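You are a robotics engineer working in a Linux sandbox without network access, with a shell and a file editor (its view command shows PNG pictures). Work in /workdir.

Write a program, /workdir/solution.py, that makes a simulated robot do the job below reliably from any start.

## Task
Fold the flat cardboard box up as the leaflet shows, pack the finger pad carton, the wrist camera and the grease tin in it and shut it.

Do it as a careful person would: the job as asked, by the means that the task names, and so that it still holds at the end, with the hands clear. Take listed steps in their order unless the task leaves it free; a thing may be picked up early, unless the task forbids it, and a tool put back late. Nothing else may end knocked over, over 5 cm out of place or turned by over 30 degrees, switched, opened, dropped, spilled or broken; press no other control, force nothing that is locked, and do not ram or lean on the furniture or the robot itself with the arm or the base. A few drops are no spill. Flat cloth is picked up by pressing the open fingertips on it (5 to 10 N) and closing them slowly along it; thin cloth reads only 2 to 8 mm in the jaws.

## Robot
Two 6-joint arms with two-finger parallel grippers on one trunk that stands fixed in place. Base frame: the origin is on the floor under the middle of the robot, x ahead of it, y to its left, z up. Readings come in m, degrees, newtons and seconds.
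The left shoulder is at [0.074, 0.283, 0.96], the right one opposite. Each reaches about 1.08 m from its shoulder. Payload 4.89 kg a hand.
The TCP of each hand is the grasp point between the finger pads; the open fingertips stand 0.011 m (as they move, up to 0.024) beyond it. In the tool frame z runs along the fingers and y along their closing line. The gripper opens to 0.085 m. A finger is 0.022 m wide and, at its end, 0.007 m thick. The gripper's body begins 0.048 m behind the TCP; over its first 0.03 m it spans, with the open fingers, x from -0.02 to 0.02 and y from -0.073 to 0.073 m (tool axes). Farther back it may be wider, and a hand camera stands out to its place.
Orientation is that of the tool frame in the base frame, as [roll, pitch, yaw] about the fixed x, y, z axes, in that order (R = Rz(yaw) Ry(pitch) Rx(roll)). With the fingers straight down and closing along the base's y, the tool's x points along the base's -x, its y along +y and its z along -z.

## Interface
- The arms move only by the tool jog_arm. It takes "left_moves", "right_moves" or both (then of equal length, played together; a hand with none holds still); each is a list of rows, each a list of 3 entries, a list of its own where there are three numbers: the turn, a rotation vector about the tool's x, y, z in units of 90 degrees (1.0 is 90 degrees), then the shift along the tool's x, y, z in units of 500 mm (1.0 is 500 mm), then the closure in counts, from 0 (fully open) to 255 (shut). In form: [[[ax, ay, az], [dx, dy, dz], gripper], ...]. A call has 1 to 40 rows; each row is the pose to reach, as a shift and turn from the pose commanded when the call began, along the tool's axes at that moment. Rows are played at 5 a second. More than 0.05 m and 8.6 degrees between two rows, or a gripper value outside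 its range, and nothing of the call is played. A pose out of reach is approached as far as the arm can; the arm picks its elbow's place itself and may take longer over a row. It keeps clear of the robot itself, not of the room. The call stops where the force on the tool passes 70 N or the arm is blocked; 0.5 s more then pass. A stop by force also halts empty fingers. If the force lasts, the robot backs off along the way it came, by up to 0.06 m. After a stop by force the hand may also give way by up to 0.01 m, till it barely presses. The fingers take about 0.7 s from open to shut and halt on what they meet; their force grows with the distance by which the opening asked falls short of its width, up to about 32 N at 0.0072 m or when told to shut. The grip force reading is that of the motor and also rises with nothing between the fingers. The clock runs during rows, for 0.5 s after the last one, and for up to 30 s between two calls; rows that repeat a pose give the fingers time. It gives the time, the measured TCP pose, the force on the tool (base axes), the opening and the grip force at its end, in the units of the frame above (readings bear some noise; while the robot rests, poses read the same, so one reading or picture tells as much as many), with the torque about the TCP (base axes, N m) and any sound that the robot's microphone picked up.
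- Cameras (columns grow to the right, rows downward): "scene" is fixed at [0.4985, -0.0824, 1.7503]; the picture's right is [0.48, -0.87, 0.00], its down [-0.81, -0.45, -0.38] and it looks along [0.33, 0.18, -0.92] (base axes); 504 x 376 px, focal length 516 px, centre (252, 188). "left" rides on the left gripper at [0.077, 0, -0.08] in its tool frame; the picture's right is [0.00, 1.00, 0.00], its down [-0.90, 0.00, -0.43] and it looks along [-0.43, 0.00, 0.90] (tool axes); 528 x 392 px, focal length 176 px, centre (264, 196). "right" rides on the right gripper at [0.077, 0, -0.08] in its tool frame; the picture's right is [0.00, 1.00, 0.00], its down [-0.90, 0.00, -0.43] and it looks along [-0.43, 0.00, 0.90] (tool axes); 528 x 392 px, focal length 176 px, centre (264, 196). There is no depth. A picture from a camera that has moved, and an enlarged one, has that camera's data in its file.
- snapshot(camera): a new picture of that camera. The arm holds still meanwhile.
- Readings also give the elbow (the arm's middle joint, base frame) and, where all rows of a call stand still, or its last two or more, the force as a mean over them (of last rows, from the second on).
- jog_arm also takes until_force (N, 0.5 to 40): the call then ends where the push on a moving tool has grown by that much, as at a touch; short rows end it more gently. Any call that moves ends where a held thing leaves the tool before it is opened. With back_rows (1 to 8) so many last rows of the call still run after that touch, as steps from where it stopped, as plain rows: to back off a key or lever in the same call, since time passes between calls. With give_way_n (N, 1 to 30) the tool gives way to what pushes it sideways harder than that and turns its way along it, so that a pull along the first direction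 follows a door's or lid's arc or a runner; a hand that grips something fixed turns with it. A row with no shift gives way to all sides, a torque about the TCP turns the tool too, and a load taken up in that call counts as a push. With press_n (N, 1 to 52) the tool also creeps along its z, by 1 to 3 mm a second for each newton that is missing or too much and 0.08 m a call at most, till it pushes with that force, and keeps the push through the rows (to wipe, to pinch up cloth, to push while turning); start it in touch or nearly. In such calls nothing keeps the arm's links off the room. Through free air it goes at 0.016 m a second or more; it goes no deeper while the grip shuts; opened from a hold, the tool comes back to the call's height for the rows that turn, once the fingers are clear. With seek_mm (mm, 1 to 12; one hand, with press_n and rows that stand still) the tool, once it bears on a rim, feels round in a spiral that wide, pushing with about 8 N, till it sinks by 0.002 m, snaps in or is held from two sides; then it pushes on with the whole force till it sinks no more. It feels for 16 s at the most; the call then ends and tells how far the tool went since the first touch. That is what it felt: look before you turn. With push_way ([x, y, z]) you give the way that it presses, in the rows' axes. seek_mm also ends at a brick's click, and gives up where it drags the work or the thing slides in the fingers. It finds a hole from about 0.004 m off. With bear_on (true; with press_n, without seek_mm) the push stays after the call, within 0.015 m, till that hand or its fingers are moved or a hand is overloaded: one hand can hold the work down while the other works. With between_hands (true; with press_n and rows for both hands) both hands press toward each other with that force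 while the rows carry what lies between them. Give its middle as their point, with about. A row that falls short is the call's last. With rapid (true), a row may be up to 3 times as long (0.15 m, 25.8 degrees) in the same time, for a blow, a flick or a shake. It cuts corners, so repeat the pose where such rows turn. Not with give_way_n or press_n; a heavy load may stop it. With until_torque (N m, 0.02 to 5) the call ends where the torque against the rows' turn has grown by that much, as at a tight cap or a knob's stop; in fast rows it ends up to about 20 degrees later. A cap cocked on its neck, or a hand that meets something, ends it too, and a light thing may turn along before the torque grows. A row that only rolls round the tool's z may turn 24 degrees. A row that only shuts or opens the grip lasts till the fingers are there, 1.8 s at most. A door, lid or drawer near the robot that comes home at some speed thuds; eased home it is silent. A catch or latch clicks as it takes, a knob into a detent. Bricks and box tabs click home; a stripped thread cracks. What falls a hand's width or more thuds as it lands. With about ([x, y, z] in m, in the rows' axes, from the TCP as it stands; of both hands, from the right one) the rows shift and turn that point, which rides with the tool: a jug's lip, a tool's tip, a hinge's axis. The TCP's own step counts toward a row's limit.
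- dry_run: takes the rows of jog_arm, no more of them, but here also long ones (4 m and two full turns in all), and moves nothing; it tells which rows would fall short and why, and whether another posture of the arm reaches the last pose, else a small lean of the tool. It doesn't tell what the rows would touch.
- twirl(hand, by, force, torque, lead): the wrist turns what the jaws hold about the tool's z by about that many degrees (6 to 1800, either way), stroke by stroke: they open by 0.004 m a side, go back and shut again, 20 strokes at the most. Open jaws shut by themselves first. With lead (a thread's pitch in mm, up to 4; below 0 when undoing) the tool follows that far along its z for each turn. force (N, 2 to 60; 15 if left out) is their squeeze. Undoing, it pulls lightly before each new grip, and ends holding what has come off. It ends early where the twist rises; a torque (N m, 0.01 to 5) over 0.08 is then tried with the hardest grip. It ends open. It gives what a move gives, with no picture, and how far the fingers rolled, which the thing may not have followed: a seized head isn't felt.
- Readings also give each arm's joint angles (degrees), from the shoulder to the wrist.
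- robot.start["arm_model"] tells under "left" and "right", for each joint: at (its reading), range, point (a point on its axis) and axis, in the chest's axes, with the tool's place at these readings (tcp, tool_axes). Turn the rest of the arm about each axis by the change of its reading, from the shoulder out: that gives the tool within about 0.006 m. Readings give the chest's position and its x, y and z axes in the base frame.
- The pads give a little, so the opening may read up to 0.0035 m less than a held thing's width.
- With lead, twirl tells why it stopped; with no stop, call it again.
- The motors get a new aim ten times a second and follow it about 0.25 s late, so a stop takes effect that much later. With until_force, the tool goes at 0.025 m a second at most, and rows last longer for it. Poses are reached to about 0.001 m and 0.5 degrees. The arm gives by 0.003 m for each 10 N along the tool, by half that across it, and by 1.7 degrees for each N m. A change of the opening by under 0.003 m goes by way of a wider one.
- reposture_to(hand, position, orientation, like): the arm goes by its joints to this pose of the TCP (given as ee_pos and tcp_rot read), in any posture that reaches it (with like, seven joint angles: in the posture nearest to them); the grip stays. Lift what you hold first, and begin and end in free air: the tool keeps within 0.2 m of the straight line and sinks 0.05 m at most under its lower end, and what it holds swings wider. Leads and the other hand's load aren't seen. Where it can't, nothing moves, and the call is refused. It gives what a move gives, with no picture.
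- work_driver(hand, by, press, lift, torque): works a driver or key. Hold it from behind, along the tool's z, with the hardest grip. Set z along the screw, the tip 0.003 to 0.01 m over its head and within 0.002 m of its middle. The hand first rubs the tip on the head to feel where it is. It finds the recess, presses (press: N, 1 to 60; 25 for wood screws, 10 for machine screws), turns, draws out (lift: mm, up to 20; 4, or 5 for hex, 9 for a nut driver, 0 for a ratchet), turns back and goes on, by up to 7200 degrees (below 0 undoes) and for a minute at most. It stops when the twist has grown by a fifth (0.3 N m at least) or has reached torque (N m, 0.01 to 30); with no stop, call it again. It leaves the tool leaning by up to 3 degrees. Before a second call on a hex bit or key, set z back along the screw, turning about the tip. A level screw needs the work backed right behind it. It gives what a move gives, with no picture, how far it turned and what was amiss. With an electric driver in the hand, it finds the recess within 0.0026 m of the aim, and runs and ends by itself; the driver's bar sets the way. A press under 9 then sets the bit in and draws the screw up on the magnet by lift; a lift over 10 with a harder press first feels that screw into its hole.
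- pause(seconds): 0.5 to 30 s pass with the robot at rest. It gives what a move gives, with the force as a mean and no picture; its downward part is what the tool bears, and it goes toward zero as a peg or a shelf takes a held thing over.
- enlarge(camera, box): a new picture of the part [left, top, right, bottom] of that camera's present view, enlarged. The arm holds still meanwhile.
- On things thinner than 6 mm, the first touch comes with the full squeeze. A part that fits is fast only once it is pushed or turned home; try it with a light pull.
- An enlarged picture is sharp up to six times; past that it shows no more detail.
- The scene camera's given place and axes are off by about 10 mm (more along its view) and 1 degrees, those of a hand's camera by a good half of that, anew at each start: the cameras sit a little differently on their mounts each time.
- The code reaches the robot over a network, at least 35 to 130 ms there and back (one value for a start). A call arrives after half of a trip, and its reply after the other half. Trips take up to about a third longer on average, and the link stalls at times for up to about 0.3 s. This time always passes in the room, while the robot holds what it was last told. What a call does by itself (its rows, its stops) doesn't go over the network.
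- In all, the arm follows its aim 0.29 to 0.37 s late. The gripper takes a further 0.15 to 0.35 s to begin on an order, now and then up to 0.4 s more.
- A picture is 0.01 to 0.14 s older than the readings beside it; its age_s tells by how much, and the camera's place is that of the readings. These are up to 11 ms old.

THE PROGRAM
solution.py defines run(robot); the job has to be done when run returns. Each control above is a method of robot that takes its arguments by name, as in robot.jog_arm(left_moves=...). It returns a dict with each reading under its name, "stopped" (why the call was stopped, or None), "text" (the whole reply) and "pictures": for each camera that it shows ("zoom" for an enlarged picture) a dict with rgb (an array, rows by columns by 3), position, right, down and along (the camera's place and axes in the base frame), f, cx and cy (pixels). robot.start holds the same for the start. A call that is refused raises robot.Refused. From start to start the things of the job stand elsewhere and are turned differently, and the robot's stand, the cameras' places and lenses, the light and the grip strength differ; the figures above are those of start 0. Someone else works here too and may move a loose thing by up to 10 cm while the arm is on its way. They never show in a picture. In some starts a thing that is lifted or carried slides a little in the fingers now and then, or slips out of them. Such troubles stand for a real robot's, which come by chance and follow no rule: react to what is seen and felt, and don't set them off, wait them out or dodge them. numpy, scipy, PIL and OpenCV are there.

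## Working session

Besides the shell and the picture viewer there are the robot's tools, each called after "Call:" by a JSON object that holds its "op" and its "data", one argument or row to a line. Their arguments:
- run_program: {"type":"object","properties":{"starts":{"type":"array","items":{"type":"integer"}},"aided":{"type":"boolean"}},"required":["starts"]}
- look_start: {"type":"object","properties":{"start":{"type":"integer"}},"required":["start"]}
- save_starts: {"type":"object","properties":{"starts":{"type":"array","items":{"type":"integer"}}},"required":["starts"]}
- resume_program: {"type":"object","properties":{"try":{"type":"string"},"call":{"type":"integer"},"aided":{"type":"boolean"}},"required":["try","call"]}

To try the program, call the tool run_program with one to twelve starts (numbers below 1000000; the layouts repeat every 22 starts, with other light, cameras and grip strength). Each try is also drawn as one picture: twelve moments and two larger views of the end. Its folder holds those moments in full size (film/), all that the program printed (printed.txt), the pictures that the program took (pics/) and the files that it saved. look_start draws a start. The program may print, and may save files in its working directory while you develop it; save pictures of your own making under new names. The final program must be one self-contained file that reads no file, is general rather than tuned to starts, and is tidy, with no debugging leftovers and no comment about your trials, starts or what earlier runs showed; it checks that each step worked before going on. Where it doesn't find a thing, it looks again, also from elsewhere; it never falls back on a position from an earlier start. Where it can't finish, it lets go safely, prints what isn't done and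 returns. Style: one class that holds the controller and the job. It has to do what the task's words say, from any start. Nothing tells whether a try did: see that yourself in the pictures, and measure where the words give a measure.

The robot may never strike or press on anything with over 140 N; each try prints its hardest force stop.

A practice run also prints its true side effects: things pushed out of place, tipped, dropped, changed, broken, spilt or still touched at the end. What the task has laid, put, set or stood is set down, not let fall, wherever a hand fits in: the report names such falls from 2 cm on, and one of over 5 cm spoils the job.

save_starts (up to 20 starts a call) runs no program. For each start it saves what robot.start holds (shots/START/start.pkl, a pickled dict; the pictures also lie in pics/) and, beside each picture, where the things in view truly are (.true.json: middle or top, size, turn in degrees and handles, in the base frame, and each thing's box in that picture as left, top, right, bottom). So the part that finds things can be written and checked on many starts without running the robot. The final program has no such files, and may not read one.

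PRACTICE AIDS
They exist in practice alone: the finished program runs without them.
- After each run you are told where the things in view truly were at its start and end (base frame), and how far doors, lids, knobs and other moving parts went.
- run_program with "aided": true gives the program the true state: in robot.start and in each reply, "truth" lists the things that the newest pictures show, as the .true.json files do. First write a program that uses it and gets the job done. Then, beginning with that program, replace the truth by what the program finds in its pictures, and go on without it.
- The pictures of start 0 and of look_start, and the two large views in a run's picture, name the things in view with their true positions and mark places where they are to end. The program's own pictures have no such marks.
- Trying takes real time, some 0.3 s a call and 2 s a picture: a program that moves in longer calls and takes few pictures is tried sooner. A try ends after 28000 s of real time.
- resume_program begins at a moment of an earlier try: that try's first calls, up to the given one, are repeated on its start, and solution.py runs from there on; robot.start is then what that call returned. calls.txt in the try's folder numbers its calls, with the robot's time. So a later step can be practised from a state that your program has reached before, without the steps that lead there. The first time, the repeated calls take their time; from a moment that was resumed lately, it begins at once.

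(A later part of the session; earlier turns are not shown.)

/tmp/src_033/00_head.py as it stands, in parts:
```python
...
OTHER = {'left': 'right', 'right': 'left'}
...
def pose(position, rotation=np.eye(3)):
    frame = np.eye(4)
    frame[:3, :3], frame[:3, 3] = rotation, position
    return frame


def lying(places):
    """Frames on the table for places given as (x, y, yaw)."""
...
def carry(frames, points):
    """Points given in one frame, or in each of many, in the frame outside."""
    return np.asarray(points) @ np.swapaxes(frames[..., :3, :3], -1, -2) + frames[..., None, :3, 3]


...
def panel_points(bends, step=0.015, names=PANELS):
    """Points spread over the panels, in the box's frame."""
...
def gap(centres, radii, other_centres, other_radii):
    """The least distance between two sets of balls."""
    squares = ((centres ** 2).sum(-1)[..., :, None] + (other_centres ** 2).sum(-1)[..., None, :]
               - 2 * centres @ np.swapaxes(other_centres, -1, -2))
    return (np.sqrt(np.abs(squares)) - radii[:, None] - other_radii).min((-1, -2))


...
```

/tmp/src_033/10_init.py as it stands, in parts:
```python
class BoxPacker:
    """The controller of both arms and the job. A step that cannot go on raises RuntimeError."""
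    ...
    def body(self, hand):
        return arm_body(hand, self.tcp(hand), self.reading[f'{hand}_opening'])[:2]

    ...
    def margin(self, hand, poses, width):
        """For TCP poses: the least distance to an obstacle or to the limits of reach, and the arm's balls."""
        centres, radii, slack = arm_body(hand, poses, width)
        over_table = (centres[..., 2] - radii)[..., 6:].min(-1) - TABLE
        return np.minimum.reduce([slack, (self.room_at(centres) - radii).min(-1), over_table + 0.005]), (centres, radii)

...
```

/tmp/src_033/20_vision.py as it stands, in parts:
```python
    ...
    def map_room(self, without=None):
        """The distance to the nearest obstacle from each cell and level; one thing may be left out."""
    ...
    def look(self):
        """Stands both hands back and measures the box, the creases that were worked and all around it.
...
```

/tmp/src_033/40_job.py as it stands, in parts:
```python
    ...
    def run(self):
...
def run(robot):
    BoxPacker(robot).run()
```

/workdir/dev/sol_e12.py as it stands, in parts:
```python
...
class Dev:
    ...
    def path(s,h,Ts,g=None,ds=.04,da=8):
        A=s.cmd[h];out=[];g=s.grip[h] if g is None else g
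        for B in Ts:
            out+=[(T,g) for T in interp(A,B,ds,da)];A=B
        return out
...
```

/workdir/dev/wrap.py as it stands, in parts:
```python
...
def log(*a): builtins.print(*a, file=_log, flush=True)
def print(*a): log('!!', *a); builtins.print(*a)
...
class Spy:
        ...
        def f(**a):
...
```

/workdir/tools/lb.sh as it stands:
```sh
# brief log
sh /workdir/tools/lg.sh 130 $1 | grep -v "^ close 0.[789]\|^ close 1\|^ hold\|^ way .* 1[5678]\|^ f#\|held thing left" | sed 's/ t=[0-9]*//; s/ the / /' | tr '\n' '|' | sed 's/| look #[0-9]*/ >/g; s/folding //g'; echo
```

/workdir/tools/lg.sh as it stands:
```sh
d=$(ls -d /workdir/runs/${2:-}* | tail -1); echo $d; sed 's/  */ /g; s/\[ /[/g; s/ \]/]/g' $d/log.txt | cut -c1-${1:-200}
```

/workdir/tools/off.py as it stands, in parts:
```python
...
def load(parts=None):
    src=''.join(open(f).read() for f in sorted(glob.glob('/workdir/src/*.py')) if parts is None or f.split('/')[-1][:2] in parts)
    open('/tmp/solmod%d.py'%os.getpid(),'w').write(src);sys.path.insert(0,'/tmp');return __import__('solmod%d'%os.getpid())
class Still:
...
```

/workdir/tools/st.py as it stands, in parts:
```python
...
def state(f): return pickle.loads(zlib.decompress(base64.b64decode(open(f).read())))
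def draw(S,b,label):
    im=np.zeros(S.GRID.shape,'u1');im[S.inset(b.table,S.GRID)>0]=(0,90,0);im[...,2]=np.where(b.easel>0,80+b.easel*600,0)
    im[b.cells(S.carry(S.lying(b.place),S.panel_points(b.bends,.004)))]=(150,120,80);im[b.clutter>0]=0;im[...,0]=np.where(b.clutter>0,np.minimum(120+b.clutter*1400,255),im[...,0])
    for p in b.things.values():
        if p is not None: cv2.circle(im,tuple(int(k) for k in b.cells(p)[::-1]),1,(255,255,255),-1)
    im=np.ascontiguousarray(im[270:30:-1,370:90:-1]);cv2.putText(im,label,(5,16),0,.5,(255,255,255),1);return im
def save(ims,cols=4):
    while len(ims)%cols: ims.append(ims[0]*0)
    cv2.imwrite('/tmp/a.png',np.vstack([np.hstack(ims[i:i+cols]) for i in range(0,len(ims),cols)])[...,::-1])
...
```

Call:
{"op": "run_program", "data": {
  "starts": [3,18,15,7,20,21]
}}

```text
start 3: the program ran to its end; ended at 842 s after 352 calls; force stops 0; side effects: none; picture: runs/033_start3/film.png
truly, at the start (base frame, m): flat cardboard box middle [0.772, 0.081, 0.741], turned 64.0 degrees; finger pad carton middle [0.981, -0.083, 0.75], turned 68.0 degrees; flat cardboard box inside top [0.771, 0.082, 0.743], turned 64.0 degrees; wrist camera middle [0.902, -0.267, 0.749], turned 57.0 degrees; grease tin middle [1.084, -0.147, 0.749], turned 161.0 degrees; flat cardboard box right back ear middle [0.724, 0.237, 0.741], turned to 0.0 degrees (shut 90.0, open 0.0); flat cardboard box right lid wing middle [0.619, 0.277, 0.741], turned to 0.0 degrees (shut 90.0, open 0.0); flat cardboard box back wall middle [0.671, 0.131, 0.741], turned to -0.0 degrees (shut 90.0, open 0.0); flat cardboard box right side middle [0.825, 0.187, 0.741], turned to 0.0 degrees (shut 90.0, open 0.0); flat cardboard box lid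 middle [0.574, 0.179, 0.741], turned to 0.0 degrees (shut 90.0, open 0.0); flat cardboard box lid flap middle [0.481, 0.225, 0.741], turned to 0.0 degrees (shut 90.0, open 0.0); flat cardboard box left side middle [0.72, -0.025, 0.741], turned to 0.0 degrees (shut 90.0, open 0.0); flat cardboard box left lid wing middle [0.523, 0.084, 0.741], turned to 0.0 degrees (shut 90.0, open 0.0); flat cardboard box left back ear middle [0.619, 0.025, 0.741], turned to 0.0 degrees (shut 90.0, open 0.0); flat cardboard box right front ear middle [0.925, 0.136, 0.741], turned to -0.0 degrees (shut 90.0, open 0.0); flat cardboard box left front ear middle [0.821, -0.075, 0.741], turned to -0.0 degrees (shut 90.0, open 0.0)
truly, at the end (base frame, m): flat cardboard box middle [0.685, 0.06, 0.742], turned 56.0 degrees; finger pad carton middle [0.981, -0.083, 0.75], turned 68.0 degrees; flat cardboard box inside top [0.683, 0.061, 0.743], turned 56.0 degrees; wrist camera middle [0.902, -0.267, 0.749], turned 57.0 degrees; grease tin middle [1.084, -0.147, 0.749], turned 161.0 degrees; flat cardboard box left side middle [0.631, -0.019, 0.768], turned to 82.0 degrees (shut 90.0, open 0.0); flat cardboard box lid middle [0.501, 0.183, 0.741], turned to 0.0 degrees (shut 90.0, open 0.0); flat cardboard box lid flap middle [0.415, 0.241, 0.742], turned to 0.0 degrees (shut 90.0, open 0.0); flat cardboard box left back ear middle [0.575, 0.054, 0.772], turned to 81.2 degrees (shut 90.0, open 0.0); flat cardboard box left lid wing middle [0.438, 0.096, 0.742], turned to 0.0 degrees (shut 90.0, open 0.0); flat cardboard box right lid wing middle [0.559, 0.275, 0.742], turned to 0.1 degrees (shut 90.0, open 0.0); flat cardboard box right back ear middle [0.65, 0.163, 0.772], turned to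 82.6 degrees (shut 90.0, open 0.0); flat cardboard box left front ear middle [0.719, -0.044, 0.772], turned to 83.5 degrees (shut 90.0, open 0.0); flat cardboard box back wall middle [0.591, 0.123, 0.742], turned to -0.0 degrees (shut 90.0, open 0.0); flat cardboard box right side middle [0.738, 0.139, 0.768], turned to 81.8 degrees (shut 90.0, open 0.0); flat cardboard box front wall middle [0.779, -0.004, 0.742], turned to 0.0 degrees (shut 90.0, open 0.0)
truly, parts that move: flat cardboard box right back ear turns from 90 (shut) to 0 (open) degrees: 0 at the start, -38.9 to 131.3 on the way, 82.6 at the end; flat cardboard box right lid wing turns from 90 (shut) to 0 (open) degrees: 0 at the start, 0 to 0.1 on the way, 0.1 at the end; flat cardboard box back wall turns from 90 (shut) to 0 (open) degrees: -0 at the start, -0 to 0.2 on the way, -0 at the end; flat cardboard box right side turns from 90 (shut) to 0 (open) degrees: 0 at the start, 0 to 150.7 on the way, 81.8 at the end; flat cardboard box lid turns from 90 (shut) to 0 (open) degrees: 0 at the start, -0.2 to 0 on the way, 0 at the end; flat cardboard box lid flap turns from 90 (shut) to 0 (open) degrees: 0 at the start, 0 to 0 on the way, 0 at the end; flat cardboard box left side turns from 90 (shut) to 0 (open) degrees: 0 at the start, 0 to 153.1 on the way, 82 at the end; flat cardboard box left lid wing turns from 90 (shut) to 0 (open) degrees: 0 at the start, 0 to 0 on the way, 0 at the end
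rolling the front wall: the right hand has no clear way
rolling the front wall: the right hand has no clear way
rolling the front wall: the right hand has no clear way
rolling the front wall: the right hand has no clear way
rolling the front wall: the right hand has no clear way
rolling the front wall: the right hand has no clear way
Stopped: rolling the front wall fails again and again. Not done: rolling the front wall, folding the near wing, folding the far wing, folding the flap, raising the lid, packing the finger pad carton, packing the wrist camera, packing the grease tin, shutting the lid

start 18: the program ran to its end; ended at 1033 s after 461 calls; force stops 0; side effects: none; picture: runs/033_start18/film.png
truly, at the start (base frame, m): flat cardboard box middle [0.701, 0.275, 0.741], turned 58.0 degrees; finger pad carton middle [0.89, 0.095, 0.75], turned 38.0 degrees; flat cardboard box inside top [0.7, 0.276, 0.743], turned 58.0 degrees; wrist camera middle [0.873, -0.067, 0.749], turned 162.0 degrees; grease tin middle [1.049, 0.109, 0.749], turned -9.0 degrees; flat cardboard box right side middle [0.764, 0.375, 0.741], turned to 0.0 degrees (shut 90.0, open 0.0); flat cardboard box right back ear middle [0.669, 0.435, 0.741], turned to 0.0 degrees (shut 90.0, open 0.0); flat cardboard box back wall middle [0.605, 0.336, 0.741], turned to -0.0 degrees (shut 90.0, open 0.0); flat cardboard box right front ear middle [0.859, 0.315, 0.741], turned to -0.0 degrees (shut 90.0, open 0.0); flat cardboard box right lid wing middle [0.569, 0.486, 0.741], turned to 0.0 degrees (shut 90.0, open 0.0); flat cardboard box front wall middle [0.797, 0.215, 0.741], turned to -0.0 degrees (shut 90.0, open 0.0); flat cardboard box lid middle [0.514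, 0.394, 0.741], turned to 0.0 degrees (shut 90.0, open 0.0); flat cardboard box wall top middle [0.822, 0.199, 0.741], turned to -0.0 degrees (shut 90.0, open 0.0); flat cardboard box left side middle [0.638, 0.176, 0.741], turned to 0.0 degrees (shut 90.0, open 0.0); flat cardboard box left back ear middle [0.543, 0.236, 0.741], turned to 0.0 degrees (shut 90.0, open 0.0); box leaflet middle [1.006, 0.46, 0.873], turned -51.0 degrees
truly, at the end (base frame, m): flat cardboard box middle [0.646, 0.21, 0.742], turned 46.0 degrees; finger pad carton middle [0.89, 0.095, 0.75], turned 38.0 degrees; flat cardboard box inside top [0.645, 0.211, 0.743], turned 46.0 degrees; wrist camera middle [0.873, -0.067, 0.749], turned 162.0 degrees; grease tin middle [1.049, 0.109, 0.749], turned -9.0 degrees; flat cardboard box left side middle [0.582, 0.144, 0.768], turned to 88.7 degrees (shut 90.0, open 0.0); flat cardboard box lid middle [0.488, 0.364, 0.741], turned to 0.1 degrees (shut 90.0, open 0.0); flat cardboard box lid flap middle [0.413, 0.436, 0.742], turned to 0.2 degrees (shut 90.0, open 0.0); flat cardboard box right lid wing middle [0.56, 0.444, 0.742], turned to 0.5 degrees (shut 90.0, open 0.0); flat cardboard box right back ear middle [0.628, 0.316, 0.769], turned to 81.7 degrees (shut 90.0, open 0.0); flat cardboard box left lid wing middle [0.41, 0.289, 0.742], turned to 0.2 degrees (shut 90.0, open 0.0); flat cardboard box left back ear middle [0.539, 0.226, 0.769], turned to 80.6 degrees (shut 90.0, open 0.0); flat cardboard box back wall middle [0.565, 0.289, 0.742], turned to -0.1 degrees (shut 90.0, open 0.0); flat cardboard box wall top middle [0.706, 0.152, 0.795], turned to 78.8 degrees (shut 90.0, open 0.0); flat cardboard box inner wall middle [0.703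, 0.154, 0.77], turned to 100.3 degrees (shut 90.0, open 0.0); flat cardboard box front wall middle [0.709, 0.15, 0.768], turned to 89.6 degrees (shut 90.0, open 0.0)
truly, parts that move: flat cardboard box right side turns from 90 (shut) to 0 (open) degrees: 0 at the start, 0 to 151.4 on the way, 88.7 at the end; flat cardboard box right back ear turns from 90 (shut) to 0 (open) degrees: 0 at the start, -41.6 to 131.8 on the way, 81.7 at the end; flat cardboard box back wall turns from 90 (shut) to 0 (open) degrees: -0 at the start, -1.6 to 0.3 on the way, -0.1 at the end; flat cardboard box right front ear turns from 90 (shut) to 0 (open) degrees: -0 at the start, -41.6 to 133.9 on the way, 89.6 at the end; flat cardboard box right lid wing turns from 90 (shut) to 0 (open) degrees: 0 at the start, 0 to 0.5 on the way, 0.5 at the end; flat cardboard box front wall turns from 90 (shut) to 0 (open) degrees: -0 at the start, -0.1 to 90.5 on the way, 89.6 at the end; flat cardboard box lid turns from 90 (shut) to 0 (open) degrees: 0 at the start, -0.3 to 0.1 on the way, 0.1 at the end; flat cardboard box wall top turns from 90 (shut) to 0 (open) degrees: -0 at the start, -0 to 80.5 on the way, 78.8 at the end
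folding the near wing: the edge slipped off the finger
folding the near wing: the edge slipped off the finger
folding the near wing: the edge slipped off the finger
folding the near wing: the edge slipped off the finger
folding the near wing: the edge slipped off the finger
folding the near wing: the edge slipped off the finger
Stopped: folding the near wing fails again and again. Not done: folding the near wing, folding the far wing, folding the flap, raising the lid, packing the finger pad carton, packing the wrist camera, packing the grease tin, shutting the lid

start 15: the program ran to its end; ended at 1074 s after 481 calls; force stops 0; side effects: none; picture: runs/033_start15/film.png
truly, at the start (base frame, m): flat cardboard box middle [0.593, 0.117, 0.741], turned 25.0 degrees; finger pad carton middle [0.824, -0.17, 0.75], turned 115.0 degrees; flat cardboard box inside top [0.592, 0.118, 0.743], turned 25.0 degrees; wrist camera middle [0.791, 0.135, 0.749], turned -47.0 degrees; grease tin middle [0.745, -0.201, 0.749], turned 66.0 degrees; flat cardboard box back wall middle [0.546, 0.219, 0.741], turned to -0.0 degrees (shut 90.0, open 0.0); flat cardboard box right back ear middle [0.653, 0.268, 0.741], turned to 0.0 degrees (shut 90.0, open 0.0); flat cardboard box lid middle [0.5, 0.317, 0.741], turned to 0.0 degrees (shut 90.0, open 0.0); flat cardboard box right lid wing middle [0.596, 0.366, 0.741], turned to 0.0 degrees (shut 90.0, open 0.0); flat cardboard box right side middle [0.7, 0.166, 0.741], turned to 0.0 degrees (shut 90.0, open 0.0); flat cardboard box inner wall middle [0.666, -0.04, 0.741], turned to -0.0 degrees (shut 90.0, open 0.0); flat cardboard box left back ear middle [0.439, 0.169, 0.741], turned to 0.0 degrees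 (shut 90.0, open 0.0); flat cardboard box left front ear middle [0.533, -0.035, 0.741], turned to -0.0 degrees (shut 90.0, open 0.0); flat cardboard box left lid wing middle [0.401, 0.275, 0.741], turned to 0.0 degrees (shut 90.0, open 0.0); flat cardboard box wall top middle [0.653, -0.013, 0.741], turned to -0.0 degrees (shut 90.0, open 0.0); flat cardboard box left side middle [0.486, 0.067, 0.741], turned to 0.0 degrees (shut 90.0, open 0.0)
truly, at the end (base frame, m): flat cardboard box wall top middle [0.631, 0.036, 0.795], turned to 78.7 degrees (shut 90.0, open 0.0); flat cardboard box left lid wing middle [0.515, 0.08, 0.773], turned to 89.1 degrees (shut 90.0, open 0.0); flat cardboard box left side middle [0.513, 0.075, 0.768], turned to 89.4 degrees (shut 90.0, open 0.0); flat cardboard box lid middle [0.594, 0.119, 0.794], turned to 92.9 degrees (shut 90.0, open 0.0); flat cardboard box back wall middle [0.562, 0.192, 0.768], turned to 87.7 degrees (shut 90.0, open 0.0); flat cardboard box lid flap middle [0.627, 0.043, 0.771], turned to 86.9 degrees (shut 90.0, open 0.0); flat cardboard box inner wall middle [0.629, 0.039, 0.77], turned to 100.4 degrees (shut 90.0, open 0.0); flat cardboard box front wall middle [0.632, 0.033, 0.768], turned to 89.6 degrees (shut 90.0, open 0.0); flat cardboard box right side middle [0.681, 0.149, 0.768], turned to 89.4 degrees (shut 90.0, open 0.0)
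truly, parts that move: flat cardboard box back wall turns from 90 (shut) to 0 (open) degrees: -0 at the start, -1.7 to 90.5 on the way, 87.7 at the end; flat cardboard box right back ear turns from 90 (shut) to 0 (open) degrees: 0 at the start, -36.3 to 131.3 on the way, 89.8 at the end; flat cardboard box lid turns from 90 (shut) to 0 (open) degrees: 0 at the start, -0.4 to 92.9 on the way, 92.9 at the end; flat cardboard box right lid wing turns from 90 (shut) to 0 (open) degrees: 0 at the start, 0 to 168.7 on the way, 88.8 at the end; flat cardboard box right side turns from 90 (shut) to 0 (open) degrees: 0 at the start, 0 to 150 on the way, 89.4 at the end; flat cardboard box inner wall turns from 90 (shut) to 0 (open) degrees: -0 at the start, -0 to 121.7 on the way, 100.4 at the end; flat cardboard box left back ear turns from 90 (shut) to 0 (open) degrees: 0 at the start, -55.2 to 133.7 on the way, 89.8 at the end; flat cardboard box left front ear turns from 90 (shut) to 0 (open) degrees: -0 at the start, -55.2 to 134.4 on the way, 89.6 at the end
The box is folded, packed and shut.

start 7: the program ran to its end; ended at 1208 s after 577 calls; force stops 0; side effects: none; picture: runs/033_start7/film.png
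truly, at the start (base frame, m): flat cardboard box middle [0.655, 0.152, 0.741], turned 78.0 degrees; finger pad carton middle [0.821, -0.099, 0.75], turned 156.0 degrees; flat cardboard box inside top [0.654, 0.153, 0.743], turned 78.0 degrees; wrist camera middle [0.73, -0.073, 0.749], turned -110.0 degrees; grease tin middle [0.928, 0.052, 0.749], turned 151.0 degrees; flat cardboard box right back ear middle [0.571, 0.292, 0.741], turned to 0.0 degrees (shut 90.0, open 0.0); flat cardboard box right side middle [0.681, 0.268, 0.741], turned to -0.0 degrees (shut 90.0, open 0.0); flat cardboard box back wall middle [0.545, 0.177, 0.741], turned to -0.0 degrees (shut 90.0, open 0.0); flat cardboard box right lid wing middle [0.459, 0.306, 0.741], turned to 0.0 degrees (shut 90.0, open 0.0); flat cardboard box right front ear middle [0.791, 0.243, 0.741], turned to -0.0 degrees (shut 90.0, open 0.0); box leaflet middle [0.898, 0.38, 0.873], turned -44.0 degrees; flat cardboard box lid middle [0.439, 0.2, 0.741], turned to -0.0 degrees (shut 90.0, open 0.0); flat cardboard box front wall middle [0.766, 0.128, 0.741], turned to -0.0 degrees (shut 90.0, open 0.0); flat cardboard box wall top middle [0.795, 0.122, 0.741], turned to -0.0 degrees (shut 90.0, open 0.0); flat cardboard box left front ear middle [0.74, 0.013, 0.741], turned to -0.0 degrees (shut 90.0, open 0.0); flat cardboard box left back ear middle [0.52, 0.061, 0.741], turned to 0.0 degrees (shut 90.0, open 0.0)
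truly, at the end (base frame, m): flat cardboard box middle [0.644, 0.192, 0.741], turned 58.0 degrees; finger pad carton middle [0.821, -0.099, 0.75], turned 156.0 degrees; flat cardboard box inside top [0.643, 0.193, 0.743], turned 58.0 degrees; wrist camera middle [0.73, -0.073, 0.749], turned -110.0 degrees; grease tin middle [0.928, 0.052, 0.749], turned 151.0 degrees; flat cardboard box left side middle [0.593, 0.111, 0.768], turned to 80.8 degrees (shut 90.0, open 0.0); flat cardboard box right lid wing middle [0.51, 0.403, 0.742], turned to 0.2 degrees (shut 90.0, open 0.0); flat cardboard box left back ear middle [0.534, 0.182, 0.772], turned to 80.6 degrees (shut 90.0, open 0.0); flat cardboard box right back ear middle [0.605, 0.296, 0.772], turned to 81.1 degrees (shut 90.0, open 0.0); flat cardboard box lid middle [0.456, 0.31, 0.742], turned to -0.0 degrees (shut 90.0, open 0.0); flat cardboard box lid flap middle [0.368, 0.364, 0.742], turned to 0.0 degrees (shut 90.0, open 0.0); flat cardboard box left front ear middle [0.683, 0.089, 0.772], turned to 80.2 degrees (shut 90.0, open 0.0); flat cardboard box back wall middle [0.548, 0.252, 0.742], turned to 0.0 degrees (shut 90.0, open 0.0); flat cardboard box left lid wing middle [0.396, 0.22, 0.742], turned to 0.1 degrees (shut 90.0, open 0.0); flat cardboard box right side middle [0.695, 0.274, 0.768], turned to 81.1 degrees (shut 90.0, open 0.0)
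truly, parts that move: flat cardboard box right back ear turns from 90 (shut) to 0 (open) degrees: 0 at the start, -41.2 to 133.3 on the way, 81.1 at the end; flat cardboard box right side turns from 90 (shut) to 0 (open) degrees: -0 at the start, -0 to 151.3 on the way, 81.1 at the end; flat cardboard box back wall turns from 90 (shut) to 0 (open) degrees: -0 at the start, -0 to 0.4 on the way, 0 at the end; flat cardboard box right lid wing turns from 90 (shut) to 0 (open) degrees: 0 at the start, 0 to 0.2 on the way, 0.2 at the end; flat cardboard box right front ear turns from 90 (shut) to 0 (open) degrees: -0 at the start, -41.3 to 132.1 on the way, 81.5 at the end; flat cardboard box lid turns from 90 (shut) to 0 (open) degrees: -0 at the start, -0.4 to -0 on the way, -0 at the end; flat cardboard box front wall turns from 90 (shut) to 0 (open) degrees: -0 at the start, -0 to 0.1 on the way, 0 at the end; flat cardboard box wall top turns from 90 (shut) to 0 (open) degrees: -0 at the start, -0 to -0 on the way, 0 at the end
rolling the front wall: there is no room for it
rolling the front wall: there is no room for it
rolling the front wall: there is no room for it
rolling the front wall: there is no room for it
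rolling the front wall: there is no room for it
rolling the front wall: there is no room for it
Stopped: rolling the front wall fails again and again. Not done: rolling the front wall, folding the near wing, folding the far wing, folding the flap, raising the lid, packing the finger pad carton, packing the wrist camera, packing the grease tin, shutting the lid

start 20: the program ran to its end; ended at 888 s after 396 calls; force stops 0; side effects: none; picture: runs/033_start20/film.png
truly, at the start (base frame, m): flat cardboard box middle [0.761, 0.161, 0.741], turned 71.0 degrees; finger pad carton middle [0.878, -0.151, 0.75], turned 139.0 degrees; flat cardboard box inside top [0.76, 0.162, 0.743], turned 71.0 degrees; wrist camera middle [0.813, -0.077, 0.749], turned -59.0 degrees; grease tin middle [1.034, 0.138, 0.749], turned 41.0 degrees; flat cardboard box right lid wing middle [0.583, 0.334, 0.741], turned to 0.0 degrees (shut 90.0, open 0.0); flat cardboard box lid flap middle [0.453, 0.264, 0.741], turned to 0.0 degrees (shut 90.0, open 0.0); flat cardboard box lid middle [0.552, 0.231, 0.741], turned to -0.0 degrees (shut 90.0, open 0.0); flat cardboard box right back ear middle [0.692, 0.309, 0.741], turned to 0.0 degrees (shut 90.0, open 0.0); flat cardboard box back wall middle [0.654, 0.197, 0.741], turned to -0.0 degrees (shut 90.0, open 0.0); flat cardboard box left lid wing middle [0.514, 0.13, 0.741], turned to 0.0 degrees (shut 90.0, open 0.0); flat cardboard box left side middle [0.724, 0.049, 0.741], turned to 0.0 degrees (shut 90.0, open 0.0); flat cardboard box left back ear middle [0.617, 0.085, 0.741], turned to 0.0 degrees (shut 90.0, open 0.0); flat cardboard box left front ear middle [0.831, 0.013, 0.741], turned to -0.0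 degrees (shut 90.0, open 0.0); flat cardboard box right side middle [0.799, 0.273, 0.741], turned to -0.0 degrees (shut 90.0, open 0.0); tennis ball middle [0.97, -0.044, 0.777], turned -25.0 degrees
truly, at the end (base frame, m): flat cardboard box middle [0.648, 0.149, 0.742], turned 54.0 degrees; finger pad carton middle [0.878, -0.151, 0.75], turned 139.0 degrees; flat cardboard box inside top [0.646, 0.15, 0.743], turned 54.0 degrees; wrist camera middle [0.813, -0.077, 0.749], turned -59.0 degrees; grease tin middle [1.034, 0.138, 0.749], turned 41.0 degrees; flat cardboard box right lid wing middle [0.528, 0.368, 0.742], turned to 1.2 degrees (shut 90.0, open 0.0); flat cardboard box right back ear middle [0.616, 0.255, 0.772], turned to 81.2 degrees (shut 90.0, open 0.0); flat cardboard box left side middle [0.592, 0.072, 0.768], turned to 81.7 degrees (shut 90.0, open 0.0); flat cardboard box lid middle [0.468, 0.279, 0.741], turned to 0.0 degrees (shut 90.0, open 0.0); flat cardboard box left back ear middle [0.538, 0.146, 0.772], turned to 81.6 degrees (shut 90.0, open 0.0); flat cardboard box left front ear middle [0.68, 0.044, 0.772], turned to 81.9 degrees (shut 90.0, open 0.0); flat cardboard box lid flap middle [0.384, 0.339, 0.742], turned to 0.2 degrees (shut 90.0, open 0.0); flat cardboard box back wall middle [0.556, 0.216, 0.742], turned to -0.1 degrees (shut 90.0, open 0.0); flat cardboard box inner wall middle [0.724, 0.094, 0.798], turned to 71.1 degrees (shut 90.0, open 0.0); flat cardboard box right side middle [0.704, 0.227, 0.768], turned to 81.3 degrees (shut 90.0, open 0.0); flat cardboard box wall top middle [0.744, 0.08, 0.787], turned to 38.9 degrees (shut 90.0, open 0.0)
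truly, parts that move: flat cardboard box right lid wing turns from 90 (shut) to 0 (open) degrees: 0 at the start, 0 to 1.2 on the way, 1.2 at the end; flat cardboard box lid flap turns from 90 (shut) to 0 (open) degrees: 0 at the start, 0 to 0.2 on the way, 0.2 at the end; flat cardboard box lid turns from 90 (shut) to 0 (open) degrees: -0 at the start, -0.4 to 2.1 on the way, 0 at the end; flat cardboard box right back ear turns from 90 (shut) to 0 (open) degrees: 0 at the start, -36.4 to 132.6 on the way, 81.2 at the end; flat cardboard box back wall turns from 90 (shut) to 0 (open) degrees: -0 at the start, -1.6 to 2 on the way, -0.1 at the end; flat cardboard box left lid wing turns from 90 (shut) to 0 (open) degrees: 0 at the start, 0 to 0 on the way, 0 at the end; flat cardboard box left side turns from 90 (shut) to 0 (open) degrees: 0 at the start, 0 to 152.2 on the way, 81.7 at the end; flat cardboard box left back ear turns from 90 (shut) to 0 (open) degrees: 0 at the start, -44.6 to 132.8 on the way, 81.6 at the end
rolling the front wall: the right hand has no clear way
rolling the front wall: the right hand has no clear way
rolling the front wall: the right hand has no clear way
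rolling the front wall: the right hand has no clear way
rolling the front wall: the right hand has no clear way
rolling the front wall: the tabs did not click into their slots
Stopped: rolling the front wall fails again and again. Not done: rolling the front wall, folding the near wing, folding the far wing, folding the flap, raising the lid, packing the finger pad carton, packing the wrist camera, packing the grease tin, shutting the lid

start 21: the program ran to its end; ended at 1221 s after 525 calls; force stops 0; side effects: none; picture: runs/033_start21/film.png
truly, at the start (base frame, m): flat cardboard box middle [0.623, 0.107, 0.741], turned 67.0 degrees; finger pad carton middle [0.741, -0.111, 0.75], turned 101.0 degrees; flat cardboard box inside top [0.622, 0.107, 0.743], turned 67.0 degrees; wrist camera middle [0.94, 0.07, 0.749], turned 158.0 degrees; grease tin middle [0.876, 0.01, 0.749], turned -156.0 degrees; flat cardboard box right side middle [0.67, 0.215, 0.741], turned to 0.0 degrees (shut 90.0, open 0.0); flat cardboard box right back ear middle [0.567, 0.26, 0.741], turned to 0.0 degrees (shut 90.0, open 0.0); flat cardboard box back wall middle [0.519, 0.152, 0.741], turned to -0.0 degrees (shut 90.0, open 0.0); flat cardboard box right front ear middle [0.773, 0.17, 0.741], turned to -0.0 degrees (shut 90.0, open 0.0); flat cardboard box right lid wing middle [0.46, 0.295, 0.741], turned to 0.0 degrees (shut 90.0, open 0.0); flat cardboard box left front ear middle [0.68, -0.046, 0.741], turned to -0.0 degrees (shut 90.0, open 0.0); flat cardboard box front wall middle [0.727, 0.062, 0.741], turned to -0.0 degrees (shut 90.0, open 0.0); flat cardboard box left side middle [0.576, -0.002, 0.741], turned to 0.0 degrees (shut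 90.0, open 0.0); flat cardboard box lid middle [0.42, 0.195, 0.741], turned to -0.0 degrees (shut 90.0, open 0.0); flat cardboard box wall top middle [0.755, 0.05, 0.741], turned to -0.0 degrees (shut 90.0, open 0.0); box leaflet middle [0.927, 0.363, 0.873], turned -36.0 degrees
truly, at the end (base frame, m): flat cardboard box middle [0.655, 0.157, 0.741], turned 62.0 degrees; finger pad carton middle [0.741, -0.111, 0.75], turned 101.0 degrees; flat cardboard box inside top [0.653, 0.158, 0.743], turned 62.0 degrees; wrist camera middle [0.94, 0.07, 0.749], turned 158.0 degrees; grease tin middle [0.876, 0.01, 0.749], turned -156.0 degrees; flat cardboard box left side middle [0.61, 0.074, 0.768], turned to 82.7 degrees (shut 90.0, open 0.0); flat cardboard box right lid wing middle [0.508, 0.358, 0.742], turned to 0.0 degrees (shut 90.0, open 0.0); flat cardboard box right back ear middle [0.609, 0.257, 0.772], turned to 81.9 degrees (shut 90.0, open 0.0); flat cardboard box left back ear middle [0.546, 0.14, 0.771], turned to 81.8 degrees (shut 90.0, open 0.0); flat cardboard box lid middle [0.46, 0.262, 0.742], turned to -0.0 degrees (shut 90.0, open 0.0); flat cardboard box lid flap middle [0.369, 0.311, 0.741], turned to 0.0 degrees (shut 90.0, open 0.0); flat cardboard box left front ear middle [0.7, 0.058, 0.772], turned to 83.3 degrees (shut 90.0, open 0.0); flat cardboard box back wall middle [0.555, 0.211, 0.742], turned to 0.0 degrees (shut 90.0, open 0.0); flat cardboard box left lid wing middle [0.406, 0.169, 0.742], turned to 0.0 degrees (shut 90.0, open 0.0); flat cardboard box right side middle [0.7, 0.241, 0.768], turned to 81.7 degrees (shut 90.0, open 0.0); flat cardboard box front wall middle [0.754, 0.104, 0.742], turned to 0.0 degrees (shut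 90.0, open 0.0)
truly, parts that move: flat cardboard box right side turns from 90 (shut) to 0 (open) degrees: 0 at the start, 0 to 152.1 on the way, 81.7 at the end; flat cardboard box right back ear turns from 90 (shut) to 0 (open) degrees: 0 at the start, -44.2 to 131.6 on the way, 81.9 at the end; flat cardboard box back wall turns from 90 (shut) to 0 (open) degrees: -0 at the start, -0 to 0.2 on the way, 0 at the end; flat cardboard box right front ear turns from 90 (shut) to 0 (open) degrees: -0 at the start, -44.3 to 131.7 on the way, 81.6 at the end; flat cardboard box right lid wing turns from 90 (shut) to 0 (open) degrees: 0 at the start, 0 to 0 on the way, 0 at the end; flat cardboard box left front ear turns from 90 (shut) to 0 (open) degrees: -0 at the start, -61.4 to 133.1 on the way, 83.3 at the end; flat cardboard box front wall turns from 90 (shut) to 0 (open) degrees: -0 at the start, -0 to 0.1 on the way, 0 at the end; flat cardboard box left side turns from 90 (shut) to 0 (open) degrees: 0 at the start, 0 to 157 on the way, 82.7 at the end
rolling the front wall: there is no room for it
rolling the front wall: there is no room for it
rolling the front wall: there is no room for it
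rolling the front wall: there is no room for it
rolling the front wall: there is no room for it
rolling the front wall: there is no room for it
Stopped: rolling the front wall fails again and again. Not done: rolling the front wall, folding the near wing, folding the far wing, folding the flap, raising the lid, packing the finger pad carton, packing the wrist camera, packing the grease tin, shutting the lid
```

```bash
cd /workdir; sort -n /tmp/mem.txt | tail -1; for s in 3 18 7; do sh tools/lb.sh 033_start$s | sed 's/!! rolling front wall: //g; s/rolling front wall/RFW/g' | cut -c1-1700; echo; done
```

```text
2076
/workdir/runs/033_start3 > 0.91 |survey 0.98 [772.5 81.4 63.7] |near side #26 > 0.98 |far side #54| slide left [-100. -20. -8.] > 0.98 | way left 14 > 0.98 |near front ear #100 > 0.96 |far front ear #124| slide left [-40. 20. -8.] > 0.96 | way left 6 > 0.97 |near back ear #164 > 0.99 |far back ear #188 > 0.99 |squaring near side #212 > 0.98 |squaring far side #234 > 0.99 |RFW #256| way right 3|the right hand has no clear way > 0.97 |RFW #282| way right 5|the right hand has no clear way > 0.96 |RFW #296| way right 5|the right hand has no clear way > 0.97 |RFW #310| way right 5|the right hand has no clear way > 0.97 |RFW #324| way right 6|the right hand has no clear way > 0.97 |RFW #338| way right 6|the right hand has no clear way > 0.97 |RFW #352|!! Stopped: RFW fails again and again. Not done: rolling the front wall, the near wing, the far|end calls 352 pics 112 time 842 real 1337 cpu 209 mem 499|

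/workdir/runs/033_start18 > 0.71 |survey 0.97 [701.2 275.5 57.9] |near side #26 > 0.98 |far side #54| slide left [-60. -80. -16.] > 0.98  > 0.98 |near front ear #99 > 0.98 |far front ear #123 > 0.98 |near back ear #147 > 0.98 |far back ear #171 > 0.99 |squaring near side #195 > 0.99 |squaring far side #217 > 0.98 |RFW #239| slide left [-20. 0. -8.] > 0.99 | #296 ['heard: click, click'] > 0.99 |near wing #305|!! near wing: the edge slipped off the finger > 0.99 |near wing #331|!! near wing: the edge slipped off the finger > 1.00 |near wing #357|!! near wing: the edge slipped off the finger > 0.99 |near wing #383|!! near wing: the edge slipped off the finger > 1.00 |near wing #409|!! near wing: the edge slipped off the finger > 1.00 |near wing #435|!! near wing: the edge slipped off the finger > 0.99 |near wing #461|!! Stopped: near wing fails again and again. Not done: the near wing, the far wing, the flap, |end calls 461 pics 131 time 1032 real 1562 cpu 212 mem 493|

/workdir/runs/033_start7 > 0.92 |survey 0.96 [655.4 152.1 77.5] |near side #26| close 0.68 moved [-0. -0.3 0.] > 0.99 |far side #54| slide left [-40. -20. -16.] > 0.98 | way left 14 > 0.98 |near front ear #98 > 0.99 |far front ear #122 > 0.99 |near back ear #146 > 0.98 |far back ear #170 > 0.98 |squaring near side #194 > 0.98 |squaring far side #216 > 0.99 |RFW #238| slide left [0. 60. -32.] > 0.98 | slide left [20. 20. -24.] > 0.96 | slide left [0. 0. -24.] > 0.99 |there is no room for it > 0.98 |RFW #296| slide left [0. 0. -24.] > 0.98 | slide left [0. 0. -24.] > 0.98 | slide left [0. 0. -24.] > 0.97 |there is no room for it > 0.97 |RFW #354| slide left [0. 0. -24.] > 0.98 | slide left [0. 0. -24.] > 0.97 | slide left [0. 0. -24.] > 0.98 |there is no room for it > 0.98 |RFW #413| slide left [-20. 20. -24.]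 > 0.98 | slide left [-20. 20. -24.] > 0.98 | slide left [0. 20. -24.] > 0.98 |there is no room for it > 0.98 |RFW #473| slide left [-20. 20. -24.] > 0.99 | slide left [40. -20. -16.] > 0.96 | slide left [0. 0. -16.] > 0.90 |there is no room for it > 0.96 |RFW #527| slide left [0. 0. -16.] > 0.90 | slide left [0. 0. -16.] > 0.90 | slide left [0. 0. -16.] > 0.90 |there is no room for it > 0.97 |RFW #577|!! Stopped: RFW fails again and again. Not done: rolling the front wall, the near wing, the far|end calls 577 pics 222 time 1205 real 1827 cpu 393 mem 470|
```

```bash
cd /workdir && for s in 20 21 15; do sh tools/lb.sh 033_start$s | sed 's/!! rolling front wall: //g; s/rolling front wall/RFW/g' | cut -c1-1500; echo; done; cat tools/st.py
```

```text
/workdir/runs/033_start20 > 0.88 |survey 0.96 [762.5 160.8 71.6] |near side #26 > 0.97 |far side #54 > 0.97 |near front ear #82| slide left [-120. 0. -32.] > 0.97  > 0.98 |far front ear #125 > 0.98 |near back ear #149 > 0.98 |far back ear #173 > 0.98 |squaring near side #197 > 0.98 |squaring far side #219 > 0.98 |RFW #241| slide left [-40. 20. -24.] > 0.77 | slide left [-20. 0. -16.] > 0.96 | way right 12|the right hand has no clear way > 0.95 |RFW #299| way right 11|the right hand has no clear way > 0.95 |RFW #313| way right 11|the right hand has no clear way > 0.96 |RFW #327| way right 11|the right hand has no clear way > 0.95 |RFW #341| way right 12|the right hand has no clear way > 0.94 |RFW #355| way right 12| close 0.67 moved [-1.6 -0.3 0.1]|the tabs did not click into their slots > 0.97 |RFW #396|!! Stopped: RFW fails again and again. Not done: rolling the front wall, the near wing, the far|end calls 396 pics 122 time 887 real 1365 cpu 221 mem 435|

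/workdir/runs/033_start21 > 0.88 |survey 0.96 [623.9 106.9 66.6] |near side #26 > 0.98 |far side #54 > 0.99 |near front ear #82 > 0.98 |far front ear #106 > 0.99 |near back ear #130 > 0.98 |far back ear #154 > 0.97 |squaring near side #178 > 0.96 |squaring far side #200 > 0.99 |RFW #222| slide left [20. 60. -24.] > 0.74 | slide left [20. 20. -24.] > 0.87 | slide left [0. 0. -16.] > 0.93 |there is no room for it > 0.96 |RFW #272| slide left [0. 0. -16.] > 0.95 | slide left [0. 0. -16.] > 0.95 | slide left [0. 0. -16.] > 0.94 |there is no room for it > 0.96 |RFW #323| slide left [0. 0. -16.] > 0.95 | slide left [0. 0. -16.] > 0.96 | slide left [0. 0. -16.] > 0.96 |there is no room for it > 0.98 |RFW #373| slide left [0. 0. -16.] > 0.96 | slide left [0. 0. -16.] > 0.96 | slide left [0. 0. -16.] > 0.96 |there is no room for it > 0.98 |RFW #424| slide left [0. 0. -16.] > 0.95 | slide left [0. 0. -16.] > 0.96 | slide left [0. 0. -16.] > 0.96 |there is no room for it > 0.97 |RFW #474| slide left [0. 0. -16.] > 0.96 | slide left [0. 0. -16.] > 0.95 | slide left [0. 0. -16.] > 0.96 |there is no room for it > 0.97 |RFW #525|!! Stopped: RFW fails again and again. Not done: rolling the front wall, the near wing, the far|end calls 525 pics 178 time 1217 real 1877 cpu 407 mem 489|

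/workdir/runs/033_start15 > 0.73 |survey 0.98 [593.4 116. 24.8] |near side #26 > 0.99 |far side #54| way left 5 > 0.98 |near front ear #82 > 0.97 |far front ear #106 > 0.99 |near back ear #130 > 0.99 |far back ear #154| way left 14 > 0.99 |squaring near side #178 > 1.00 |squaring far side #200 > 0.99 |RFW #222| #262 ['heard: click, click'] > 0.99 |near wing #271 > 0.99 |far wing #299| way left 8 > 0.99 |flap #327 > 0.99 |raising lid #355 > 0.98 |packing finger pad carton #380| carry right lean 0 span 44 [-40. 36.] None| packed [-65. -1.4 -20.2 69.1] > 0.98 |packing wrist camera #403| carry left lean 0 span 30 [48. 44.] None| packed [21.5 28.4 76.4 63.8] > 0.99 |packing grease tin #426| carry right lean 0 span 46 [48. -28.] None| packed [25.4 -53.7 71.4 -7.7] > 0.99 |shutting lid #449 > 0.99 |!! The box is folded, packed and shut.|end calls 481 pics 135 time 1073 real 1727 cpu 195 mem 413|

"draws the saved states of a run: st.py run [calls...]"
import sys,zlib,base64;sys.path.insert(0,'/workdir/tools')
from off import *
def state(f): return pickle.loads(zlib.decompress(base64.b64decode(open(f).read())))
def draw(S,b,label):
    im=np.zeros(S.GRID.shape,'u1');im[S.inset(b.table,S.GRID)>0]=(0,90,0);im[...,2]=np.where(b.easel>0,80+b.easel*600,0)
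    im[b.cells(S.carry(S.lying(b.place),S.panel_points(b.bends,.004)))]=(150,120,80);im[b.clutter>0]=0;im[...,0]=np.where(b.clutter>0,np.minimum(120+b.clutter*1400,255),im[...,0])
    for p in b.things.values():
        if p is not None: cv2.circle(im,tuple(int(k) for k in b.cells(p)[::-1]),1,(255,255,255),-1)
    im=np.ascontiguousarray(im[270:30:-1,370:90:-1]);cv2.putText(im,label,(5,16),0,.5,(255,255,255),1);return im
def save(ims,cols=4):
    while len(ims)%cols: ims.append(ims[0]*0)
    cv2.imwrite('/tmp/a.png',np.vstack([np.hstack(ims[i:i+cols]) for i in range(0,len(ims),cols)])[...,::-1])
if __name__=='__main__':
    S=load();ims=[]
    for f in sorted(glob.glob('/workdir/runs/%s*/s0*.txt'%sys.argv[1])):
        if sys.argv[2:] and str(int(f[-8:-4])) not in sys.argv[2:]: continue
        b=S.BoxPacker(Still(17));b.__dict__.update(state(f));ims.append(draw(S,b,f[-8:-4]))
    save(ims)
```

```bash
cd /workdir && cat > /tmp/t4.py <<'E'
import sys;sys.path.insert(0,'tools')
from st import *
S=load();ims=[];np.set_printoptions(precision=3,suppress=True)
for r,cs in (('3',(26,256)),('7',(238,296)),('20',(241,299)),('21',(222,272))):
    for c in cs:
        b=S.BoxPacker(Still(17));b.__dict__.update(state('runs/033_start%s/s%04d.txt'%(r,c)));ims.append(draw(S,b,'%s:%d'%(r,c)))
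save(ims)
for r in ('7','21','20'):
    print(r,[(int(f.split('/v')[1][:4]),pickle.load(open(f,'rb'))['place']) for f in sorted(glob.glob('runs/033_start%s/v02*look.pkl'%r))])
E
python /tmp/t4.py
```

```text
7 [(216, array([ 0.633,  0.134, 72.243])), (238, array([ 0.633,  0.134, 72.234])), (256, array([ 0.635,  0.166, 70.048])), (275, array([ 0.648,  0.178, 67.229])), (293, array([ 0.648,  0.178, 67.178])), (296, array([ 0.648,  0.178, 67.168]))]
21 [(200, array([ 0.624,  0.108, 66.701])), (222, array([ 0.624,  0.108, 66.56 ])), (238, array([ 0.643,  0.144, 63.955])), (253, array([ 0.656,  0.156, 62.109])), (269, array([ 0.656,  0.156, 62.298])), (272, array([ 0.656,  0.156, 62.499])), (288, array([ 0.656,  0.156, 62.189]))]
20 [(219, array([ 0.684,  0.144, 62.003])), (241, array([ 0.684,  0.143, 61.953])), (257, array([ 0.66 ,  0.148, 57.207])), (273, array([ 0.65 ,  0.146, 55.111])), (299, array([ 0.649,  0.147, 55.245]))]
```

View /tmp/a.png

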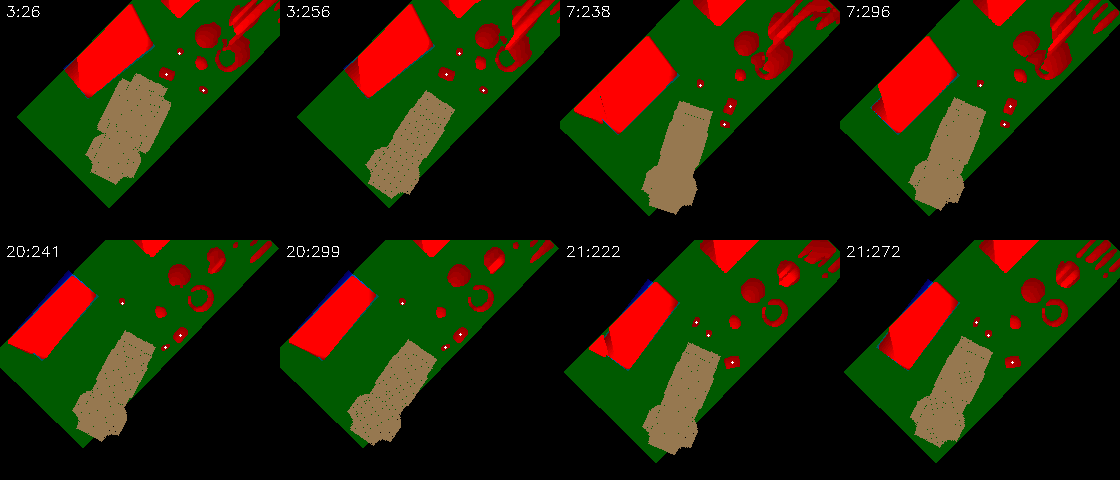

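```bash
cd /workdir && awk '/^folding the near wing/{f=1} f' runs/033_start18/log.txt | sed 's/  */ /g' | head -20 | cut -c1-120; echo; awk '/^folding the near wing/{f=1} f' runs/033_start15/log.txt | sed 's/  */ /g' | head -24| cut -c1-120; echo;  awk '/^rolling the front wall #355/{f=1} f' runs/033_start20/log.txt | sed 's/  */ /g' | cut -c1-120; ls runs/033_start18/pics | sed -n '84,92p'
```

```text
folding the near wing #305 t=729
 way right 18
 close 0.95 moved [ 0.8 0.1 -0.1]
 hold left [-4.5 1.6 40.2]
 close 0.80 moved [ 0.6 -0.4 0. ]
 f#322 r [-147.7 236.6 -1.1] [-28.7 -5.3 6.9] 
!! folding the near wing: the edge slipped off the finger
 look #331 0.99 
folding the near wing #331 t=780
 way right 18
 close 0.96 moved [ 0.5 0.5 -0.1]
 hold left [-5.8 1.9 40.5]
 close 0.80 moved [ 0.5 -0.1 -0. ]
 f#348 r [-148.2 236.4 -2. ] [-28.4 -4.7 4.3] 
!! folding the near wing: the edge slipped off the finger
 look #357 1.00 
folding the near wing #357 t=829
 way right 18
 close 0.98 moved [ 0.7 0.3 -0.1]
 hold left [-3. -0.5 41.1]

folding the near wing #271 t=624
 way right 18
 close 0.96 moved [-0.3 -0.1 -0. ]
 hold left [-2.6 0.3 41.5]
 close 0.81 moved [-0.1 -0.3 -0.1]
 f#288 r [-142.7 236.5 -0.1] [-14.1 -1. 5.6] 
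 f#289 r [-125. 236.8 35.4] [-15.5 -1.2 12.5] 
 look #299 0.99 
folding the far wing #299 t=684
 way left 8
 close 0.94 moved [-0. 1. 0.1]
 hold right [-4.7 -0.2 38.8]
 close 0.90 moved [-1.4 -0.7 -0.5]
 f#316 l [142.2 237.4 0.5] [9.1 0.2 0.2] 
 f#317 l [124.3 237.5 35.2] [ 9.1 -0.8 4.5] 
 look #327 0.99 
folding the flap #327 t=750
 way left 18
 close 0.99 moved [-0.9 1.2 -0. ]
 hold right [-7.2 -2.3 40.6]
 close 0.80 moved [-0.5 -1. -0.2]
 f#344 l [ 0.4 358. 0.1] [ 0.6 15.1 2.5] 
 f#345 l [ 0.9 338.4 35.9] [ 0.4 11.6 10.8] 
 look #355 0.99 

rolling the front wall #355 t=801
 way right 12
 close 0.93 moved [-0.8 0.4 -0.2]
 hold left [-3.9 4.4 34.5]
 close 0.67 moved [-1.6 -0.3 0.1]
 f#371 r [-48.7 -68.9 41.3] [-6.7 12.9 19.8] 
 f#372 r [-48.8 -69.2 36.8] [-6.4 5.9 25.9] 
 f#373 r [-48.5 -74.9 36.3] [-5.8 2.6 29.9] 
 f#374 r [-48.5 -77.4 29.6] [-5.1 2.2 24.7] 
 f#375 r [-48.3 -81.4 21. ] [-0. -1. 5.9] 
 f#377 r [-48.7 -81.9 19.9] [ 0.8 3. -0.6] 
!! rolling the front wall: the tabs did not click into their slots
 look #396 0.97 
rolling the front wall #396 t=887
!! Stopped: rolling the front wall fails again and again. Not done: rolling the front wall, folding the near wing, foldi
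end calls 396 pics 122 time 887 real 1365 cpu 221 mem 435
147_left.png
148_right.json
148_right.png
152_left.json
152_left.png
153_right.json
153_right.png
162_left.json
162_left.png
```

```bash
cd /workdir && cat > tools/re.py.txt <<'E'
E
rm tools/re.py.txt; cat > tools/replan.py <<'E'
"replan.py run call [n]: kinematic run from a saved state, telling why routes fail"
import sys;sys.path.insert(0,'/workdir/tools')
from fake import *
from st import state
class R(Fake):
    def survey(s):
        s.__dict__.update(state(s.file));s.tries.clear();s.map_room();s.look()
    def route(s,h,a,g,w=0.,lowest=.13):
        r=super().route(h,a,g,w,lowest)
        if r is None and sys._getframe(1).f_code.co_name=='travel':
            for n,p in (('start',a),('goal',g),('over',S.pose(S.Z*(S.TABLE+.13-g[2,3]))@g)):
                m,balls=s.margin(h,p,w);box=S.carry(S.lying(s.place),S.panel_points(s.bends,.03))
                print(n,p[:3,3],p[:3,0],p[:3,2],'m %.0f other %.0f box %.0f'%(m*1e3,1e3*S.gap(*balls,*s.body(S.OTHER[h])),1e3*S.gap(*balls,box,np.full(len(box),.015))))
            print('other',s.aim[S.OTHER[h]][:3].T[[3,0,2]].ravel())
        return r
def go(run,call):
    r=Still(17);r.Refused=KeyboardInterrupt;b=R(r);b.log=[];b.start_n=17;b.n=0;b.worst=np.ones(2);b.file='runs/%s/s%04d.txt'%(run,int(call))
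    S.print=lambda m:b.log.append('<'+m.split(': ')[1][:40]+'>') if 'is folded' not in m else None
    b.run();print(run,call,' '.join(b.log),flush=True)
if __name__=='__main__':
    for a in sys.argv[1:]: go(*a.split(':'))
E
OMP_NUM_THREADS=1 python tools/replan.py 033_start3:282 033_start20:299 | cut -c1-250 | awk 'NR<=4 || /^033/ || (NR>17&&NR<23)'
```

```text
start [ 0.55  -0.117  1.104] [-0.372 -0.644 -0.669] [ 0.335  0.579 -0.743] m 159 other 193 box 302
goal [ 0.838 -0.102  0.768] [-0.557 -0.831  0.   ] [-0.347  0.232 -0.909] m 5 other 186 box -1
over [ 0.838 -0.102  0.87 ] [-0.557 -0.831  0.   ] [-0.347  0.232 -0.909] m -9 other 203 box 66
other [ 0.649  0.085  0.76  -0.802  0.538 -0.259  0.215 -0.144 -0.966]
goal [ 0.838 -0.102  0.768] [-0.557 -0.831  0.   ] [-0.347  0.232 -0.909] m 5 other 187 box -1
over [ 0.838 -0.102  0.87 ] [-0.557 -0.831  0.   ] [-0.347  0.232 -0.909] m -9 other 204 box 66
other [ 0.653  0.088  0.76  -0.187  0.948 -0.259  0.05  -0.254 -0.966]
start [ 0.55  -0.117  1.104] [-0.372 -0.644 -0.669] [ 0.335  0.579 -0.743] m 159 other 235 box 302
goal [ 0.838 -0.102  0.768] [-0.557 -0.831  0.   ] [-0.347  0.232 -0.909] m 5 other 187 box -1
033_start3 282 rfw:r4 <the right hand has no clear way> rfw:r4 <the right hand has no clear way> rfw:r4 <the right hand has no clear way> rfw:r4 <the right hand has no clear way> <x>
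033_start20 299 rfw:r11 <the right hand has no clear way> rfw:r11 <the right hand has no clear way> rfw:r11 <the right hand has no clear way> rfw:r11 <the right hand has no clear way> <x>
```

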